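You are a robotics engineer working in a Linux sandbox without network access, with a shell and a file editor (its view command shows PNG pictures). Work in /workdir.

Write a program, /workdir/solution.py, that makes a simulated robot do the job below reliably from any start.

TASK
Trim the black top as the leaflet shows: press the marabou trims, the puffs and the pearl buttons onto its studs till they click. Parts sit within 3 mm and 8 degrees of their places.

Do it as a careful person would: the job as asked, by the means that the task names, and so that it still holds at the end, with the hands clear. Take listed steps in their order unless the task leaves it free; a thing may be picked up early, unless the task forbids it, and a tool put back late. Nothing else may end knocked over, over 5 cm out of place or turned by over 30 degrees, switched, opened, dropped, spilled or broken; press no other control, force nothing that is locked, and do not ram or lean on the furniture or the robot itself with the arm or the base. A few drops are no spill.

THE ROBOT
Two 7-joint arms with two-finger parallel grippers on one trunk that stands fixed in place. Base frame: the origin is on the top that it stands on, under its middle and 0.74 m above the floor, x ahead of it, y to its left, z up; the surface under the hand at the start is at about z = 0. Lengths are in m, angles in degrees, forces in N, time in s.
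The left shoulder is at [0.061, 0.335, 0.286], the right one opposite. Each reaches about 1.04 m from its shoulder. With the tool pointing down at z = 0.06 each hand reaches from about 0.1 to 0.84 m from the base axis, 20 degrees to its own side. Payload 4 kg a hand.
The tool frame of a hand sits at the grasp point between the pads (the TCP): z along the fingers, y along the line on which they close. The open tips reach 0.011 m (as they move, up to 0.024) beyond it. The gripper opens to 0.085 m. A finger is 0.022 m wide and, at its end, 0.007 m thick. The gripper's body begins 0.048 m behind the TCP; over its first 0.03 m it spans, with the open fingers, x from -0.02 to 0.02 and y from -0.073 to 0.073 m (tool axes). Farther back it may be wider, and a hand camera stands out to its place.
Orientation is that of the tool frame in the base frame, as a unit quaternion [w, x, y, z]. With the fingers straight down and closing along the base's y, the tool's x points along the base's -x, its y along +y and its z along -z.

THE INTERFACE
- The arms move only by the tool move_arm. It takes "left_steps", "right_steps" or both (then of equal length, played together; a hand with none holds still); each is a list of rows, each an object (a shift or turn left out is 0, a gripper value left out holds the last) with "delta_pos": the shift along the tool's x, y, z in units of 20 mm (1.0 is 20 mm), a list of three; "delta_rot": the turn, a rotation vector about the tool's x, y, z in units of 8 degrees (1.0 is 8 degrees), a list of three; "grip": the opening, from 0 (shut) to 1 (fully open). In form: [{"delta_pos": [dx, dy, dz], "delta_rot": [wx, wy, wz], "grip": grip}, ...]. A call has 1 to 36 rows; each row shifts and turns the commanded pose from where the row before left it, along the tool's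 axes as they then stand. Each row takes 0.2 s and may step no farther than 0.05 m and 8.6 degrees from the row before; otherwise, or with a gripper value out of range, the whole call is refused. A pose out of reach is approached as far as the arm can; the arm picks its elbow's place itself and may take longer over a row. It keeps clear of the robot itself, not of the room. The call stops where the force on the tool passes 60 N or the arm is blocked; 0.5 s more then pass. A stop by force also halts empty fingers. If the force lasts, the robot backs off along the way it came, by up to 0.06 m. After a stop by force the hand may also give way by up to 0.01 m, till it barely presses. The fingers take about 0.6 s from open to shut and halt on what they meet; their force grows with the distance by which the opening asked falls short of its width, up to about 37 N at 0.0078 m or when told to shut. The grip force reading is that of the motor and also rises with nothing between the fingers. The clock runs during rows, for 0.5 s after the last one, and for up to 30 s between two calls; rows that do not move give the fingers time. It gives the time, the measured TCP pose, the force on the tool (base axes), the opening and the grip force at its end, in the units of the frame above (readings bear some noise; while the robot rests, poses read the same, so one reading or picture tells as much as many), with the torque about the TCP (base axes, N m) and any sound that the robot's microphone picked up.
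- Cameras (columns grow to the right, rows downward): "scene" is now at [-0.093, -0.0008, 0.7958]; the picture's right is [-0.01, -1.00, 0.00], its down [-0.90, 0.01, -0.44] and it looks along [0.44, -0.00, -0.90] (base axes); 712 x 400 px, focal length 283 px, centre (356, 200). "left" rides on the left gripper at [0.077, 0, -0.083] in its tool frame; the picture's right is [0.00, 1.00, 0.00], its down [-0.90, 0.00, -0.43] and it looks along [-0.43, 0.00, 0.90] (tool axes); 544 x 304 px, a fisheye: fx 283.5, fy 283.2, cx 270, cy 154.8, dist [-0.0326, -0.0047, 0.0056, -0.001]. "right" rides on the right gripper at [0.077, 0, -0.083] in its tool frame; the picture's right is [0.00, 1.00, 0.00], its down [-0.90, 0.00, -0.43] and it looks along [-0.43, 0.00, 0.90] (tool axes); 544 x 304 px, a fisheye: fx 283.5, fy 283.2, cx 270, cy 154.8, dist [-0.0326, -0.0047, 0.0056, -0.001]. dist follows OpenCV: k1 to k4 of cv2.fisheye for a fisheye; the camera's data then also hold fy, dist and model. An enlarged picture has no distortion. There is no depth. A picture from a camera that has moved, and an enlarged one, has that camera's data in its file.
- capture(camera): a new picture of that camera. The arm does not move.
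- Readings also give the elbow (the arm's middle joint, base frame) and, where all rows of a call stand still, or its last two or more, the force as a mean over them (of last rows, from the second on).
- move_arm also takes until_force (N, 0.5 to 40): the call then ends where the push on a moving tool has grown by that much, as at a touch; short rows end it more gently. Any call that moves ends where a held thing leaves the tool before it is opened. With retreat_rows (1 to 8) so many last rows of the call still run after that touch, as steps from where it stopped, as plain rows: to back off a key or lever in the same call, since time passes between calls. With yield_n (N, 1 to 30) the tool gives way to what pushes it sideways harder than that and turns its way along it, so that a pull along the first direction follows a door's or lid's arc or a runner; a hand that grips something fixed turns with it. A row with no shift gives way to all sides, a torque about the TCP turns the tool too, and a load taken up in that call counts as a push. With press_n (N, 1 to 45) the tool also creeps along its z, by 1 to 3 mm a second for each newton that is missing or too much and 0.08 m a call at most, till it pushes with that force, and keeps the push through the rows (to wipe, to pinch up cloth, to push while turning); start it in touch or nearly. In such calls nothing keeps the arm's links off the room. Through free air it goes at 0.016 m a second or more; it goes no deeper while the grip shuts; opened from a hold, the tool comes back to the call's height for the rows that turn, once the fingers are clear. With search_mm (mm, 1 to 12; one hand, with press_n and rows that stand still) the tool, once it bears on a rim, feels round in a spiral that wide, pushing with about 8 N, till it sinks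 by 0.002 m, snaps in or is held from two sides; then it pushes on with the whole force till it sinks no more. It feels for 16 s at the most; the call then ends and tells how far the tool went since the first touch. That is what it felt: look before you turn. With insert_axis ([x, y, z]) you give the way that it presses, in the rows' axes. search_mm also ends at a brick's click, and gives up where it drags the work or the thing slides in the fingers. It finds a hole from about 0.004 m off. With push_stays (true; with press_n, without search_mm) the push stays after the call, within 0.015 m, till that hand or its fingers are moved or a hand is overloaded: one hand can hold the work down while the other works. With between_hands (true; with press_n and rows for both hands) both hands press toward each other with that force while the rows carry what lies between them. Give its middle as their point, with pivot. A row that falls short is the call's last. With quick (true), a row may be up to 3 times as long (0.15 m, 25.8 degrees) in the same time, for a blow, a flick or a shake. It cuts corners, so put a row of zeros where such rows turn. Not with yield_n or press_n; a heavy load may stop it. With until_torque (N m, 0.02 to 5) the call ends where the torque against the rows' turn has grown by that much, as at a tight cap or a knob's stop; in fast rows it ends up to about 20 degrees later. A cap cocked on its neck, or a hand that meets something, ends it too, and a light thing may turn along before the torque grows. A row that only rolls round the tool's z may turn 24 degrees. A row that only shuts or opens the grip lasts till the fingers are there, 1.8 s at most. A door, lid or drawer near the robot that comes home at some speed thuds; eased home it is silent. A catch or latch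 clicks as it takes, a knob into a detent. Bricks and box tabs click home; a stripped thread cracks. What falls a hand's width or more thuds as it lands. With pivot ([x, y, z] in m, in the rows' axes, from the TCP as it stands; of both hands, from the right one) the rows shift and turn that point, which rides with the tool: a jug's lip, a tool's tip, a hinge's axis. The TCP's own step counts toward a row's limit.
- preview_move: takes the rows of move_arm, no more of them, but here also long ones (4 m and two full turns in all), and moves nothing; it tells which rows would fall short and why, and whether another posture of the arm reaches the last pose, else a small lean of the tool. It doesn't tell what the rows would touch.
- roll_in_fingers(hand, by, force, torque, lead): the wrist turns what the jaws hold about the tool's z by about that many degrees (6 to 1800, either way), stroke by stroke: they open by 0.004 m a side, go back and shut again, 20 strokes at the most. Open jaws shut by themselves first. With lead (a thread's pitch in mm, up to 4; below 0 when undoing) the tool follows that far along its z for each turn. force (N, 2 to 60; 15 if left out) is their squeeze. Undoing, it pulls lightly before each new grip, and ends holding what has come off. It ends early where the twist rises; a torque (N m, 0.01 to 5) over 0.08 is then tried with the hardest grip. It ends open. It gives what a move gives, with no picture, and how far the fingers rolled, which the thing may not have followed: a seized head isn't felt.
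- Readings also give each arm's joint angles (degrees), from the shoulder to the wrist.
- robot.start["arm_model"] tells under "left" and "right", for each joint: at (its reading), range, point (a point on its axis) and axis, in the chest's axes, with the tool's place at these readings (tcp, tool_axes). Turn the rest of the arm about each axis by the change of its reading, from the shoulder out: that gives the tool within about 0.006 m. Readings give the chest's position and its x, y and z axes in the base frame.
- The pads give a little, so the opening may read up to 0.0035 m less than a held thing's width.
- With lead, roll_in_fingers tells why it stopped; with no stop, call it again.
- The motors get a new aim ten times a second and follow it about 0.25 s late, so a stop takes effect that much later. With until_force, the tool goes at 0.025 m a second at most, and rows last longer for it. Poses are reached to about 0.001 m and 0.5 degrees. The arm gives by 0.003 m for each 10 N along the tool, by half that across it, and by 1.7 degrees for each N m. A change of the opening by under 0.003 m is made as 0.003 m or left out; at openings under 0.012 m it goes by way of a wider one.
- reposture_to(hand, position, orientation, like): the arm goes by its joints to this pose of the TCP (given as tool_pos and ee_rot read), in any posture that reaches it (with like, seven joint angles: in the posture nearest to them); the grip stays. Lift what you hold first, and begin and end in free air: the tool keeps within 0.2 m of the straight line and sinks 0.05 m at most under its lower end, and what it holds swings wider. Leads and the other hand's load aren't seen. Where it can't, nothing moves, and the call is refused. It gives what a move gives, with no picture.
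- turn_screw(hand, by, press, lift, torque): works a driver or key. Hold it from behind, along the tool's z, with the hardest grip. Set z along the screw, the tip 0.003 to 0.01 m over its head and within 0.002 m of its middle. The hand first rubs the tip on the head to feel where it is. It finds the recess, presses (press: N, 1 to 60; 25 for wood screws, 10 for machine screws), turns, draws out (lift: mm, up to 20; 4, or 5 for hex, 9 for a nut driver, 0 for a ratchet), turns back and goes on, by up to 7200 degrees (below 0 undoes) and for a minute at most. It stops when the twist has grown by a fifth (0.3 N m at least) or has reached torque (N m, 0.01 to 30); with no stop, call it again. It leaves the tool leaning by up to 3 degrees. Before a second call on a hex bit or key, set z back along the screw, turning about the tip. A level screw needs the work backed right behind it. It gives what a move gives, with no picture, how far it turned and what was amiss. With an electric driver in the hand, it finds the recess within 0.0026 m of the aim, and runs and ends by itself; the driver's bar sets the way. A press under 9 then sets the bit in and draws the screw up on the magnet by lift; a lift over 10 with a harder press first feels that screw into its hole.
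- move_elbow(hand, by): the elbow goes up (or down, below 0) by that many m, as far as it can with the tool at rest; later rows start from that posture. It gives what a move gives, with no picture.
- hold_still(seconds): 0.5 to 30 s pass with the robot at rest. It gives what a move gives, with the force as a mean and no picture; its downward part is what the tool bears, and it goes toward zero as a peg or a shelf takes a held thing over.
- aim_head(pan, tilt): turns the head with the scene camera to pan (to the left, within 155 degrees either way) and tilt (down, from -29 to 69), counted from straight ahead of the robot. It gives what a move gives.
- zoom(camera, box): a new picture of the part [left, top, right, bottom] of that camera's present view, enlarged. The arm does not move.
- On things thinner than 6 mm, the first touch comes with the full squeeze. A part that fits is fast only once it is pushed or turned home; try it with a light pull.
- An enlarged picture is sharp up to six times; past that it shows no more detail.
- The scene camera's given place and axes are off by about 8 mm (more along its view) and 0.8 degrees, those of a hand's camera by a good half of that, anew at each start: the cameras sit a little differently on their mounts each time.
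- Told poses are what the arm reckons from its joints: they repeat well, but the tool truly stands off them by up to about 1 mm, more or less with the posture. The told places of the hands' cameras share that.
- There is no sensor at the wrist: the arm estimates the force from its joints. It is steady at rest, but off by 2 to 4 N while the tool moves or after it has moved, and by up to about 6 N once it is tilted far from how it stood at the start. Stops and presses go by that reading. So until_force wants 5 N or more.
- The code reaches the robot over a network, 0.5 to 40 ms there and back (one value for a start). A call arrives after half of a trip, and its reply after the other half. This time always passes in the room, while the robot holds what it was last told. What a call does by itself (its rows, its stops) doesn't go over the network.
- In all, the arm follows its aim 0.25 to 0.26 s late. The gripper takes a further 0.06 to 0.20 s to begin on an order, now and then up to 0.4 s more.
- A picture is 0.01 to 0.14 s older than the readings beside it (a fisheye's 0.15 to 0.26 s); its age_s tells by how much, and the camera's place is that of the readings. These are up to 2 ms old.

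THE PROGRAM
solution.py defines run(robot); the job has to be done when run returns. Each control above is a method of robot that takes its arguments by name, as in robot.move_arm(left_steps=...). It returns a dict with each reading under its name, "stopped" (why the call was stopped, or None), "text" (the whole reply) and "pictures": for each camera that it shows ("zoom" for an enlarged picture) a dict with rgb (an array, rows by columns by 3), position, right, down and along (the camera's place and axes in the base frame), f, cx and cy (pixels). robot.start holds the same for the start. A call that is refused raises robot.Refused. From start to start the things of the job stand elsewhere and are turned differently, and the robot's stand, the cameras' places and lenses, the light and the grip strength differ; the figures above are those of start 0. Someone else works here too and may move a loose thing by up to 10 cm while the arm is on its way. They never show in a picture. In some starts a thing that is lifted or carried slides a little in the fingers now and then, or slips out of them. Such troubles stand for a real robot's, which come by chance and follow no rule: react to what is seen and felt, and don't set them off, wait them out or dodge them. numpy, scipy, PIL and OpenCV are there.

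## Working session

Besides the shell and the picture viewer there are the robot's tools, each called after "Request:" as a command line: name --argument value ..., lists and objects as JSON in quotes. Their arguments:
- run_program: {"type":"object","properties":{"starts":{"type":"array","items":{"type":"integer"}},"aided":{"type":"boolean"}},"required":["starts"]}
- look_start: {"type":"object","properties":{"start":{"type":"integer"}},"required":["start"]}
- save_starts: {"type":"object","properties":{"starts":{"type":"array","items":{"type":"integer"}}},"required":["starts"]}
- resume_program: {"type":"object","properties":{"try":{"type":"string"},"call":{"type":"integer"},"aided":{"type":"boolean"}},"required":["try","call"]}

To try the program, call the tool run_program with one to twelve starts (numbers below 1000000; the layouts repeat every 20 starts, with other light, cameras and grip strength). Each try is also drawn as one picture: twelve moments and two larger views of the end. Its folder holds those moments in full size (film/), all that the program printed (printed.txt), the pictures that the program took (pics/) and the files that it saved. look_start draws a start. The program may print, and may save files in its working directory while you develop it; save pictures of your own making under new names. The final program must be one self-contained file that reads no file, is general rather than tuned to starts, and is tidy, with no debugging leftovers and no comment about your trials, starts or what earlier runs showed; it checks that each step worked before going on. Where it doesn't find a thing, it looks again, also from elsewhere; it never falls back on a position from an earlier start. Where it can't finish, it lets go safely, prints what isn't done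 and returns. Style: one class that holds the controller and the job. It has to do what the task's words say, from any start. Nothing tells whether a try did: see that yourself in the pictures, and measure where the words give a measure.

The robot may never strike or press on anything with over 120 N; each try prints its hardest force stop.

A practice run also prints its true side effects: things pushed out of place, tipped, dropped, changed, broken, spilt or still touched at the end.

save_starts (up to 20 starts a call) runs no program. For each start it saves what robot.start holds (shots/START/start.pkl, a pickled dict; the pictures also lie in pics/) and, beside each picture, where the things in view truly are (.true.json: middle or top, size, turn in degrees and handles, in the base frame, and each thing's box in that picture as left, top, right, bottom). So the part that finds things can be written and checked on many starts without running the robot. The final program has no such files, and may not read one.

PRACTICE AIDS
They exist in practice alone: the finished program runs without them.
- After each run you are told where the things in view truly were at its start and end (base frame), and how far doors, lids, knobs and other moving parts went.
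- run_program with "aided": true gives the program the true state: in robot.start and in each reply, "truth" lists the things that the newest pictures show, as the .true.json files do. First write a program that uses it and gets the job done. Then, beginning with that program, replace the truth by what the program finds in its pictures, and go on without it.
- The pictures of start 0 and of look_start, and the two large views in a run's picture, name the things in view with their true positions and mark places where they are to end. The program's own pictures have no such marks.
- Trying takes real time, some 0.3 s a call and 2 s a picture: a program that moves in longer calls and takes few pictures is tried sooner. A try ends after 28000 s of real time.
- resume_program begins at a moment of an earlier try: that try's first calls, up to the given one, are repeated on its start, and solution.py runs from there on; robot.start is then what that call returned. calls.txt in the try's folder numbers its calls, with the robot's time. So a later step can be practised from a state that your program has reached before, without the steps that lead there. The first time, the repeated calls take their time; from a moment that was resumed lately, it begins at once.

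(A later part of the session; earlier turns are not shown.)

View /workdir/v/a.png

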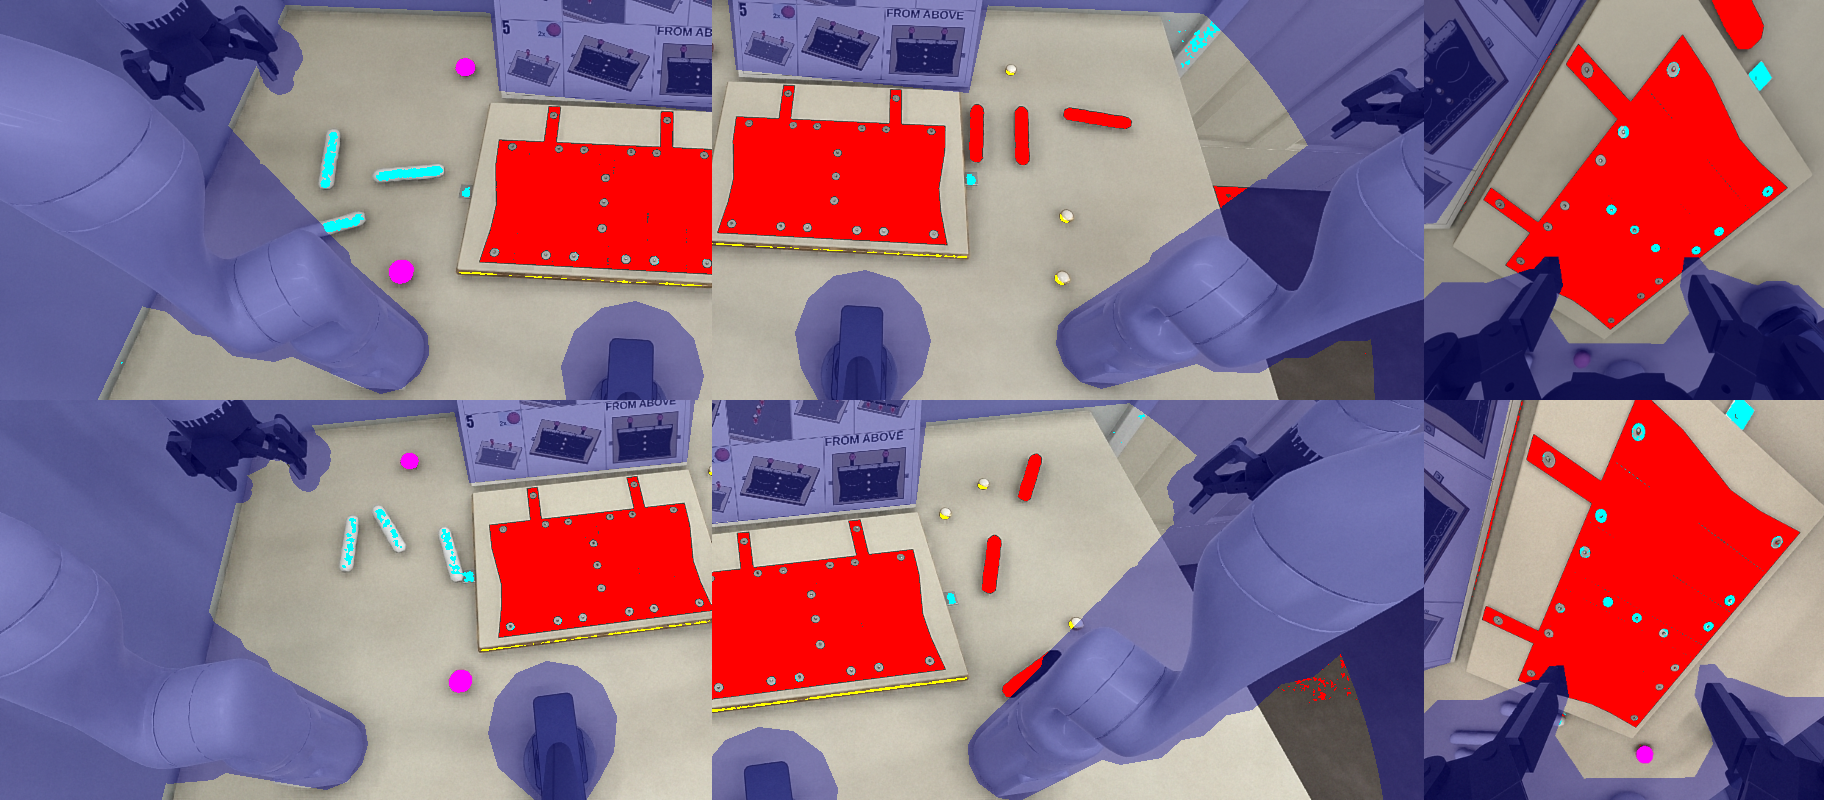

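```bash
cd /workdir && ls src dev && cat src/0_head.py src/1_kin.py
```

```text
dev:
aid_1.py
aid_2.py
ba.py
base.py
build.sh
kin.py
off.py
ortho.py
sheet.py
t1.py
t2.py
t3.py
tail_common.py
tile.py

src:
0_head.py
1_kin.py
2_move.py
3_see.py
4_parts.py
"""Trims the black top: buttons, white trims, black trims and puffs, in the leaflet's order."""
import itertools
from types import SimpleNamespace

import cv2
import numpy as np
from scipy import ndimage
from scipy.optimize import least_squares
from scipy.spatial.transform import Rotation

HANDS = ("left", "right")
UP = np.array([0.0, 0.0, 1.0])

# The kit. The board's frame lies in the middle of the studs, x toward the straps.
ROW = (-0.155, -0.079, -0.038, 0.038, 0.079, 0.155)
STUDS = np.array([(0.0735, y) for y in ROW] + [(-0.1097, y) for y in ROW]
                 + [(0.0235, 0), (-0.0196, 0), (-0.0627, 0), (0.1385, -0.095), (0.1385, 0.095)])
STUD_Z = 0.0225
STUD_RADIUS = 0.0065
TOP_MIDDLE, TOP_HALF = np.array([-0.018, 0.0]), np.array([0.105, 0.175])

BOARD_MIDDLE, BOARD_HALF = np.array([0.014, 0.0]), np.array([0.150, 0.202])
BOARD_Z = 0.0215
LEAFLET = np.array([0.0965, 0.21, 0.265])  # a tent: half depth, half width, height

# Each kind of part: half its length between the round ends, its outline as (radius, height),
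# the height at which it is gripped, and how far above its foot the finger tips stay.
TRIM = dict(half=0.045, outline=((0.009, 0.001), (0.011, 0.006), (0.011, 0.011), (0.008, 0.016), (0.003, 0.019)),
            waist=0.008, spare=0.004)
KINDS = {
    "button": SimpleNamespace(half=0.0, outline=((0.01, 0.0), (0.01, 0.0095), (0.004, 0.013)),
                              waist=0.005, spare=0.002),
    "white trim": SimpleNamespace(**TRIM),
    "black trim": SimpleNamespace(**TRIM),
    "puff": SimpleNamespace(half=0.0, outline=((0.011, 0.001), (0.016, 0.007), (0.017, 0.013), (0.015, 0.02),
                                               (0.01, 0.026), (0.004, 0.028)), waist=0.012, spare=0.006),
}

# The robot.
MAST = (((0, 0, 0), (0, 0, 0.3), 0.06), ((-0.02, 0, 0.3), (-0.12, 0, 0.8), 0.06))
FULL_GAP = 0.085
TIP = 0.024
WIDE = (-0.7, -0.55, 0.7, 0.3)
JOINT_MARGIN = np.radians([12, 6, 12, 3, 12, 6, 12])


def turn(axis, degrees):
    """Rotation matrix about the x, y or z axis."""
    return Rotation.from_euler(axis, degrees, degrees=True).as_matrix()


def pointing_down(yaw, pitch=0.0, roll=0.0):
    """Tool orientation; the hand's camera lies toward the heading `yaw`."""
    return turn("z", yaw) @ np.diag([1.0, -1.0, -1.0]) @ turn("y", pitch) @ turn("x", roll)


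def heading(vector):
    return np.degrees(np.arctan2(vector[1], vector[0]))


def wrap(angle, period=360.0):
    return (angle + period / 2) % period - period / 2


def to_segment(points, a, b):
    """Distance of each point from the segment a-b."""
    a, b = np.asarray(a, float), np.asarray(b, float)
    share = np.clip((points - a) @ (b - a) / max((b - a) @ (b - a), 1e-12), 0, 1)
    return np.linalg.norm(points - a - share[..., None] * (b - a), axis=-1)


class TopTrimmer:
    def __init__(self, robot):
        self.robot = robot
        self.state = robot.start
        self.arms = {hand: self.read_arm_model(hand) for hand in HANDS}
        self.mount = {camera: np.zeros(6) for camera in HANDS + ("scene",)}
        self.board = None
        self.room = None
        self.scene_view = None
        self.table_tint = {}
        self.parts = []

    # ------------------------------------------------------------------ kinematics

    def read_arm_model(self, hand):
        model = self.robot.start["arm_model"][hand]
        chest = np.array(self.robot.start["chest position"])
        chest_axes = np.array(self.robot.start["chest axes"]).T
        axes = np.array(model["axis"]) @ chest_axes.T
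        axes /= np.linalg.norm(axes, axis=1)[:, None]
        cross = np.array([np.cross(np.eye(3), axis) for axis in axes])
        points = np.array(model["point"]) @ chest_axes.T + chest
        tcp = chest_axes @ model["tcp"] + chest
        return SimpleNamespace(
            at=np.radians(model["at"]), limits=np.radians(model["range"]), axes=axes,
            cross=cross, cross2=cross @ cross, points=points, tcp=tcp,
            tool=chest_axes @ np.array(model["tool_axes"]).T,
            shoulder=np.r_[points[0, :2], points[1, 2]],
            upper=np.linalg.norm(points[3] - points[1]), fore=np.linalg.norm(points[5] - points[3]),
            wrist=np.linalg.norm(tcp - points[5]))

    def forward(self, hand, q):
        """Tool position and orientation, and the joints' points and axes."""
        arm = self.arms[hand]
        change = (q - arm.at)[:, None, None]
        turns = np.eye(3) + np.sin(change) * arm.cross + (1 - np.cos(change)) * arm.cross2
        rot, shift = np.eye(3), np.zeros(3)
        points, axes = np.empty((7, 3)), np.empty((7, 3))
        for i in range(7):
            points[i], axes[i] = rot @ arm.points[i] + shift, rot @ arm.axes[i]
            rot = rot @ turns[i]
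            shift = points[i] - rot @ arm.points[i]
        return rot @ arm.tcp + shift, rot @ arm.tool, points, axes

    def follow(self, hand, q, pos, rot, rounds=6):
        """The joints after the least motion from q to a nearby pose, or None if out of range."""
        for _ in range(rounds):
            now, now_rot, points, axes = self.forward(hand, q)
            error = np.r_[pos - now, cv2.Rodrigues(rot @ now_rot.T)[0].ravel()]
            if np.linalg.norm(error) < 1e-3:
                limits = self.arms[hand].limits
                inside = (q > limits[:, 0] + JOINT_MARGIN) & (q < limits[:, 1] - JOINT_MARGIN)
                return q if inside.all() else None
            jacobian = np.vstack([np.cross(axes, now - points).T, axes.T])
            step = jacobian.T @ np.linalg.solve(jacobian @ jacobian.T + 1e-6 * np.eye(6), error)
            q = q + step * min(1.0, 0.3 / np.abs(step).max())
        return None

    def posture(self, hand, pos, rot):
        """Joints for a tool pose with the elbow up, or None if there are none."""
        arm = self.arms[hand]
        reach = pos - arm.wrist * rot[:, 2] - arm.shoulder
        span = np.linalg.norm(reach)
        if not arm.upper - arm.fore + 0.1 < span < arm.upper + arm.fore - 0.012:
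            return None
        bearing = np.arctan2(reach[1], reach[0])
        outward = np.array([np.cos(bearing), np.sin(bearing), 0.0])
        q = np.zeros(7)
        q[0] = bearing * arm.axes[0, 2]
        q[1] = np.arccos(reach[2] / span) - np.arccos(
            (arm.upper ** 2 + span ** 2 - arm.fore ** 2) / (2 * arm.upper * span))
        q[3] = np.arccos((span ** 2 - arm.upper ** 2 - arm.fore ** 2) / (2 * arm.upper * arm.fore))
        q[5] = np.pi - np.arctan2(rot[:, 2] @ outward, -rot[2, 2]) - q[1] - q[3]
        _, unrolled, _, axes = self.forward(hand, q)
        q[6] = np.arctan2(np.cross(unrolled[:, 0], rot[:, 0]) @ axes[6], unrolled[:, 0] @ rot[:, 0])
        return self.follow(hand, q, pos, rot, rounds=14)

    def joints(self, hand):
        return np.radians(self.state[hand + "_joint angles"])

    def pose(self, hand):
        w, x, y, z = self.state[hand + "_ee_rot"]
        return np.array(self.state[hand + "_tool_pos"]), Rotation.from_quat([x, y, z, w]).as_matrix()

    def gap(self, hand):
        return self.state[hand + "_finger_gap"]

    # ------------------------------------------------------------------ clearances

    @staticmethod
    def hand_balls(pos, rot, gap):
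        """Balls (x, y, z, radius) that cover the gripper, its camera and the wrist."""
        half = gap / 2
        side = [(x, half + 0.004, z, 0.004) for x in (-0.007, 0.007) for z in (0.020, 0.011)]
        side += [(x, y, z, r) for x in (-0.007, 0.007) for y, z, r in (
            (half + 0.011, 0.0, 0.008), (half + 0.026, -0.02, 0.012), (0.052 + 0.12 * gap, -0.05, 0.013))]
        side += [(0, 0.046, -0.072, 0.022), (0.05, 0.022, -0.16, 0.028)]
        middle = [(0, 0, -0.07, 0.03), (0, 0, -0.10, 0.04), (0, 0, -0.13, 0.04), (0, 0, -0.17, 0.042),
                  (0, 0, -0.21, 0.042), (0.083, 0, -0.097, 0.028), (0.05, 0, -0.11, 0.025)]
        balls = np.array(side + [(x, -y, z, r) for x, y, z, r in side] + middle)
        balls[:, :3] = balls[:, :3] @ rot.T + pos
        return balls

    def arm_balls(self, hand, q):
        """Balls that cover the upper arm, and those that cover the forearm."""
        pos, _, points, _ = self.forward(hand, q)
        upper = np.linspace(np.r_[points[1], 0.06], np.r_[points[3], 0.06], 9)
        fore = np.linspace(np.r_[points[3], 0.055], np.r_[points[5], 0.05], 7)
        wrist = np.r_[0.8 * points[5] + 0.2 * pos, 0.048]
        return upper, np.vstack([fore, wrist])

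    def robot_balls(self, hand):
        """Balls that cover one arm as it stands."""
        return np.vstack([*self.arm_balls(hand, self.joints(hand)),
                          self.hand_balls(*self.pose(hand), self.gap(hand))])

    def leaflet_clearance(self, points):
        x, y, yaw = self.room.leaflet
        depth, width, height = LEAFLET
        local = np.abs((points - [x, y, 0.0]) @ turn("z", yaw))
        beside = local[..., 1] - width
        before = (local[..., 0] * height + local[..., 2] * depth - depth * height) / np.hypot(depth, height)
        before = np.maximum(before, local[..., 2] - height)
        return np.hypot(np.maximum(beside, 0), np.maximum(before, 0)) + np.minimum(np.maximum(beside, before), 0)

    def room_clearance(self, points):
        """Distance of each point from the walls, the leaflet, the head's mast and the arms' bases."""
        room = self.room
        leaflet = self.leaflet_clearance(points)
        bases = [to_segment(points, arm.shoulder * [1, 1, 0], arm.shoulder) - 0.05 for arm in self.arms.values()]
        mast = [to_segment(points, a, b) - radius for a, b, radius in MAST]
        return np.minimum.reduce([room.back - points[:, 0], room.left - points[:, 1], leaflet, *bases, *mast])

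    def clearance(self, hand, q, gap, other):
        """The least room that an arm has in posture q; `other` are the other arm's balls."""
        pos, rot, _, _ = self.forward(hand, q)
        upper, fore = self.arm_balls(hand, q)
        gripper = self.hand_balls(pos, rot, gap)
        balls = np.vstack([upper[4:], fore, gripper])
        gaps = [(self.room_clearance(balls[:, :3]) - balls[:, 3]).min()]
        for ours, theirs, keep in ((balls, other, 0.03), (gripper, upper, 0.0)):
            apart = np.linalg.norm(ours[:, None, :3] - theirs[:, :3], axis=2) - ours[:, 3:] - theirs[:, 3]
            gaps.append(apart.min() - keep)
        return min(gaps)

    @staticmethod
    def other(hand):
        return HANDS[1 - HANDS.index(hand)]
```

```bash
cd /workdir && cat src/2_move.py src/3_see.py
```

```text
    # ------------------------------------------------------------------ motion

    def call(self, control, **arguments):
        self.state = getattr(self.robot, control)(**arguments)
        return self.state

    def play(self, hand, rows, **options):
        """Plays rows; returns why they were stopped, or None."""
        for first in range(0, len(rows), 36):
            if self.call("move_arm", **{hand + "_steps": rows[first:first + 36]}, **options)["stopped"]:
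                return self.state["stopped"]
        return None

    @staticmethod
    def line(start, end, step=0.03, degrees=7.0):
        """Poses along the straight way between two poses, without the first."""
        rotvec = Rotation.from_matrix(start[1].T @ end[1]).as_rotvec()
        count = int(np.ceil(max(np.linalg.norm(end[0] - start[0]) / step,
                                np.degrees(np.linalg.norm(rotvec)) / degrees, 1)))
        return [(start[0] + (end[0] - start[0]) * share, start[1] @ Rotation.from_rotvec(rotvec * share).as_matrix())
                for share in np.arange(1, count + 1) / count]

    def rows(self, hand, poses):
        """The rows that lead from the present pose through these."""
        poses = [self.pose(hand)] + poses
        return [{"delta_pos": (a[1].T @ (b[0] - a[0]) / 0.02).tolist(),
                 "delta_rot": (Rotation.from_matrix(a[1].T @ b[1]).as_rotvec(degrees=True) / 8).tolist()}
                for a, b in zip(poses, poses[1:])]

    def move(self, hand, pos, rot, step=0.03, **options):
        return self.play(hand, self.rows(hand, self.line(self.pose(hand), (pos, rot), step)), **options)

    def set_gap(self, hand, gap):
        self.play(hand, [{"grip": float(np.clip(gap / FULL_GAP, 0, 1))}])

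    def trace(self, hand, q, poses, gap):
        """The last posture and the least clearance of an arm that follows poses from posture q."""
        other = self.robot_balls(self.other(hand))
        least = np.inf
        for pos, rot in poses:
            q = self.follow(hand, q, pos, rot)
            if q is None:
                return None, -np.inf
            least = min(least, self.clearance(hand, q, gap, other))
        return q, least

    def swing_clearance(self, hand, start, end, other):
        """The least clearance on the way from one posture to another, joint by joint."""
        count = int(np.abs(end - start).max() / 0.06) + 2
        least = np.inf
        for q in np.linspace(start, end, count)[1:]:
            height = self.forward(hand, q)[0][2]
            least = min(least, self.clearance(hand, q, self.gap(hand), other), height - 0.075)
            if least < 0:
                break
        return least

    def swing(self, hand, goal):
        """Takes an empty hand to a posture by its joints, through a high one if need be."""
        start, other = self.joints(hand), self.robot_balls(self.other(hand))
        wanted = min([0.025] + [0.8 * self.clearance(hand, q, self.gap(hand), other) for q in (start, goal)])
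        routes = [[goal]]
        for radius, share in itertools.product((0.36, 0.28), (0.5, 0.0, 1.0)):
            spot = self.arms[hand].shoulder + [radius, 0, -0.05]
            high = self.posture(hand, spot, pointing_down(0))
            for bearing in (start[0] + share * (goal[0] - start[0]), 0.0):
                routes.append([np.r_[bearing, high[1:6], q[6]] for q in (start, goal)] + [goal])
        for route in routes:
            legs = list(zip([start] + route, route))
            if all(self.swing_clearance(hand, a, b, other) >= wanted for a, b in legs):
                return all(self.reposture(hand, q) for q in route)
        return False

    def reposture(self, hand, q):
        pos, rot, _, _ = self.forward(hand, q)
        x, y, z, w = Rotation.from_matrix(rot).as_quat()
        try:
            self.call("reposture_to", hand=hand, position=pos.tolist(), orientation=[w, x, y, z],
                      like=np.degrees(q).tolist())
        except self.robot.Refused as refusal:
            self.note(f"the {hand} arm can't take a posture: {refusal}")
            return False
        return not self.state["stopped"]

    def note(self, text):
        print(f"[{self.state['t']:6.1f} s] {text}")

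    # ------------------------------------------------------------------ cameras

    def make_view(self, camera, picture):
        """A pinhole picture, with what is needed to measure in it."""
        return SimpleNamespace(
            camera=camera, rgb=picture["rgb"], position=np.array(picture["position"]), f=picture["f"],
            axes=np.column_stack([picture["right"], picture["down"], picture["along"]]),
            centre=np.array([picture["cx"], picture["cy"]]) - 0.5,
            tools={hand: (*self.pose(hand), self.gap(hand)) for hand in HANDS},
            joints={hand: self.joints(hand) for hand in HANDS})

    def look(self, camera, window=None):
        """A new picture; `window` is (left, top, right, bottom) in focal lengths from the centre."""
        if window is None:
            return self.make_view(camera, self.robot.capture(camera=camera)["pictures"][camera])
        lens = self.robot.start["pictures"][camera]
        height, width = lens["rgb"].shape[:2]
        box = np.clip(np.multiply(window, lens["f"]) + [lens["cx"], lens["cy"]] * 2, 0, [width, height] * 2)
        reply = self.robot.zoom(camera=camera, box=[int(edge) for edge in box])
        return self.make_view(camera, reply["pictures"]["zoom"])

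    def scene_look(self, points):
        """An enlarged picture from the head that holds these points."""
        view = self.scene_view
        spread = (self.project(view, points) - view.centre) / view.f
        return self.look("scene", np.r_[spread.min(axis=0), spread.max(axis=0)])

    def camera_pose(self, view, mount=None):
        """The told pose of a camera, corrected for how it sits on its mount."""
        mount = self.mount[view.camera] if mount is None else mount
        return view.position + view.axes @ mount[:3], view.axes @ cv2.Rodrigues(mount[3:])[0]

    def project(self, view, points):
        position, axes = self.camera_pose(view)
        local = (points - position) @ axes
        return view.centre + view.f * local[..., :2] / np.maximum(local[..., 2:], 1e-3)

    def on_level(self, view, pixels, z, mount=None):
        """Where the rays through these pixels meet the level z."""
        position, axes = self.camera_pose(view, mount)
        flat = (pixels - view.centre) / view.f
        rays = flat @ axes[:, :2].T + axes[:, 2]
        return position + rays * (z - position[2]) / np.minimum(rays[..., 2:], -1e-3)

    def sample(self, view, image, points):
        """The image's values at these points of the room; NaN outside it."""
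        pixels = self.project(view, points).astype(np.float32)
        return cv2.remap(image, pixels, None, cv2.INTER_LINEAR, borderValue=(np.nan,) * 4)

    @staticmethod
    def brightness(view):
        return np.log(view.rgb.astype(np.float32).mean(axis=2) + 8)

    # ------------------------------------------------------------------ the board

    def from_board(self, points, z=0.0, board=None):
        """Points (x, y) of the board's frame in the base frame, at height z."""
        x, y, yaw = self.board if board is None else board
        return np.asarray(points) @ turn("z", yaw)[:, :2].T + [x, y, z]

    def to_board(self, points):
        return (points - [*self.board[:2], 0.0]) @ turn("z", self.board[2])

    def spot_top(self, view):
        """The rough pose of the black top: a dark oblong with a light border."""
        cell = 0.005
        xs, ys = np.arange(-0.1, 0.85, cell), np.arange(-0.75, 0.75, cell)
        grid = np.stack(np.meshgrid(xs, ys, [STUD_Z], indexing="ij"), axis=-1)[:, :, 0]
        bright = self.sample(view, self.brightness(view), grid)
        bright = np.nan_to_num(bright, nan=float(np.nanmedian(bright)))
        span = np.arange(-48, 49) * cell
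        best = (0.0, None)
        for yaw in range(-30, 31, 3):
            local = np.stack(np.meshgrid(span, span, indexing="ij"), axis=-1) @ turn("z", yaw)[:2, :2]
            outside = np.max(np.abs(local - TOP_MIDDLE) - TOP_HALF, axis=-1)
            inner, border = outside < -0.005, (outside > 0.005) & (outside < 0.03)
            kernel = (border / border.sum() - inner / inner.sum()).astype(np.float32)
            contrast = cv2.filter2D(bright, -1, kernel)
            i, j = np.unravel_index(contrast.argmax(), contrast.shape)
            best = max(best, (contrast[i, j], (xs[i], ys[j], yaw)), key=lambda entry: entry[0])
        return np.array(best[1]) if best[0] > 0.5 else None

    def find_studs(self, view):
        """The pixels of the bright discs on the dark cloth."""
        cell = 0.0005
        xs, ys = np.arange(-0.17, 0.19, cell), np.arange(-0.22, 0.22, cell)
        grid = self.from_board(np.stack(np.meshgrid(xs, ys, indexing="ij"), axis=-1), STUD_Z)
        bright = self.sample(view, cv2.GaussianBlur(self.brightness(view), (0, 0), 0.7), grid)
        unseen = np.isnan(bright)
        bright[unseen] = 0
        raised = bright - cv2.morphologyEx(bright, cv2.MORPH_OPEN, np.ones((37, 37), np.uint8))
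        labels, _ = ndimage.label(raised > 0.4)
        found = []
        for index, box in enumerate(ndimage.find_objects(labels), 1):
            blob = labels[box] == index
            if not 18 < min(blob.shape) <= max(blob.shape) < 44 or ndimage.binary_dilation(unseen[box]).any():
                continue
            blob &= raised[box] > 0.55 * np.median(raised[box][blob])
            hull = cv2.convexHull(np.argwhere(blob).astype(np.float32))
            moments = cv2.moments(hull)
            radius = np.sqrt(moments["m00"] / np.pi)
            if abs(radius * cell / STUD_RADIUS - 1) > 0.25 or cv2.minEnclosingCircle(hull)[1] > 1.16 * radius:
                continue
            middle = np.array([moments["m10"], moments["m01"]]) / moments["m00"] + [box[0].start, box[1].start]
            found.append(self.from_board(middle * cell + [xs[0], ys[0]], STUD_Z))
        return self.project(view, np.array(found).reshape(-1, 3))

    def match_studs(self, view, reach):
        """The pixels of the studs in view, and which studs they are; the board may be `reach` off."""
        pixels = self.find_studs(view)
        seen = self.on_level(view, pixels, STUD_Z)[:, :2]
        best = (0.0, np.zeros(len(seen), bool), np.zeros(len(seen), int))
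        for twist in (0.0, -1.5, 1.5, -3.0, 3.0) if reach > 0.01 else (0.0,):
            offsets = seen[:, None] - self.from_board(STUDS, board=self.board + [0, 0, twist])[:, :2]
            for shift in offsets[np.linalg.norm(offsets, axis=2) < reach]:
                misses = np.linalg.norm(offsets - shift, axis=2)
                votes = np.maximum(1 - (misses.min(axis=1) / min(reach, 0.008)) ** 2, 0)
                if votes.sum() > best[0]:
                    best = (votes.sum(), votes > 0, misses.argmin(axis=1))
        return pixels[best[1]], best[2][best[1]]

    def fit_studs(self, sightings, free_mount=True, free_board=True):
        """Fits the board's pose and the camera's mount to studs; returns them and the scatter."""
        spread = np.r_[[0.008] * 3, [0.015] * 3] if free_mount else np.full(6, 1e-6)
        spread = np.r_[spread, [0.1, 0.1, 20.0] if free_board else [1e-6] * 3]
        guess = np.r_[self.mount[sightings[0][0].camera], self.board]

        def misses(change):
            x = guess + change * spread
            return np.concatenate([
                (self.on_level(view, pixels, STUD_Z, x[:6]) - self.from_board(STUDS[which], STUD_Z, x[6:]))[:, :2]
                for view, pixels, which in sightings]).ravel()

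        change = least_squares(lambda c: np.r_[misses(c) / 0.0008, c], np.zeros(9), loss="soft_l1").x
        fitted = guess + change * spread
        return fitted[:6], fitted[6:], np.sqrt(np.mean(misses(change) ** 2))

    def find_board(self):
        """Finds the board from the head, turning the head if it isn't in view."""
        view = self.make_view("scene", self.robot.start["pictures"]["scene"])
        for aim in (None, (0, 60), (25, 55), (-25, 55), (0, 45)):
            if aim:
                self.call("aim_head", pan=aim[0], tilt=aim[1])
                view = self.look("scene")
            self.scene_view, self.board = view, self.spot_top(view)
            if self.board is None:
                continue
            close = self.scene_look(self.from_board(STUDS * 1.4, STUD_Z))
            pixels, which = self.match_studs(close, 0.03)
            if len(which) >= 9:
                self.board = self.fit_studs([(close, pixels, which)], free_mount=False)[1]
                return
        raise RuntimeError("the top's studs can't be found")

    def calibrate(self, hand):
        """Looks at the studs from several sides, to learn the board's pose and the camera's mount."""
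        sightings = []
        for swivel in (-115, 0, 115, 60, -60):
            pos = self.from_board((0.0, -0.06 * np.sin(np.radians(swivel))), 0.19)
            q = self.posture(hand, pos, pointing_down(heading(pos - self.arms[hand].shoulder) + swivel))
            if q is None or not self.swing(hand, q):
                continue
            view = self.look(hand, WIDE)
            pixels, which = self.match_studs(view, 0.04)
            if len(which) >= 6:
                sightings.append((view, pixels, which))
            if len(sightings) >= 3:
                mount, board, scatter = self.fit_studs(sightings)
                self.note(f"{hand} camera fitted to the studs within {scatter * 1000:.2f} mm")
                if scatter < 0.0015:
                    self.mount[hand], self.board = mount, board
                    return
        raise RuntimeError(f"the {hand} camera can't be fitted to the studs")

    def rest_posture(self, hand):
        """A posture well out to the hand's own side, as far as the wall allows."""
        side = 1 if hand == "left" else -1
        for bearing in range(55, -20, -5):
            pos = self.arms[hand].shoulder + turn("z", side * bearing) @ [0.33, 0, -0.05]
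            q = self.posture(hand, pos, pointing_down(side * bearing))
            balls = np.vstack([self.arm_balls(hand, q)[1], self.hand_balls(*self.forward(hand, q)[:2], FULL_GAP)])
            if (self.room_clearance(balls[:, :3]) - balls[:, 3]).min() > 0.06:
                break
        return q
```

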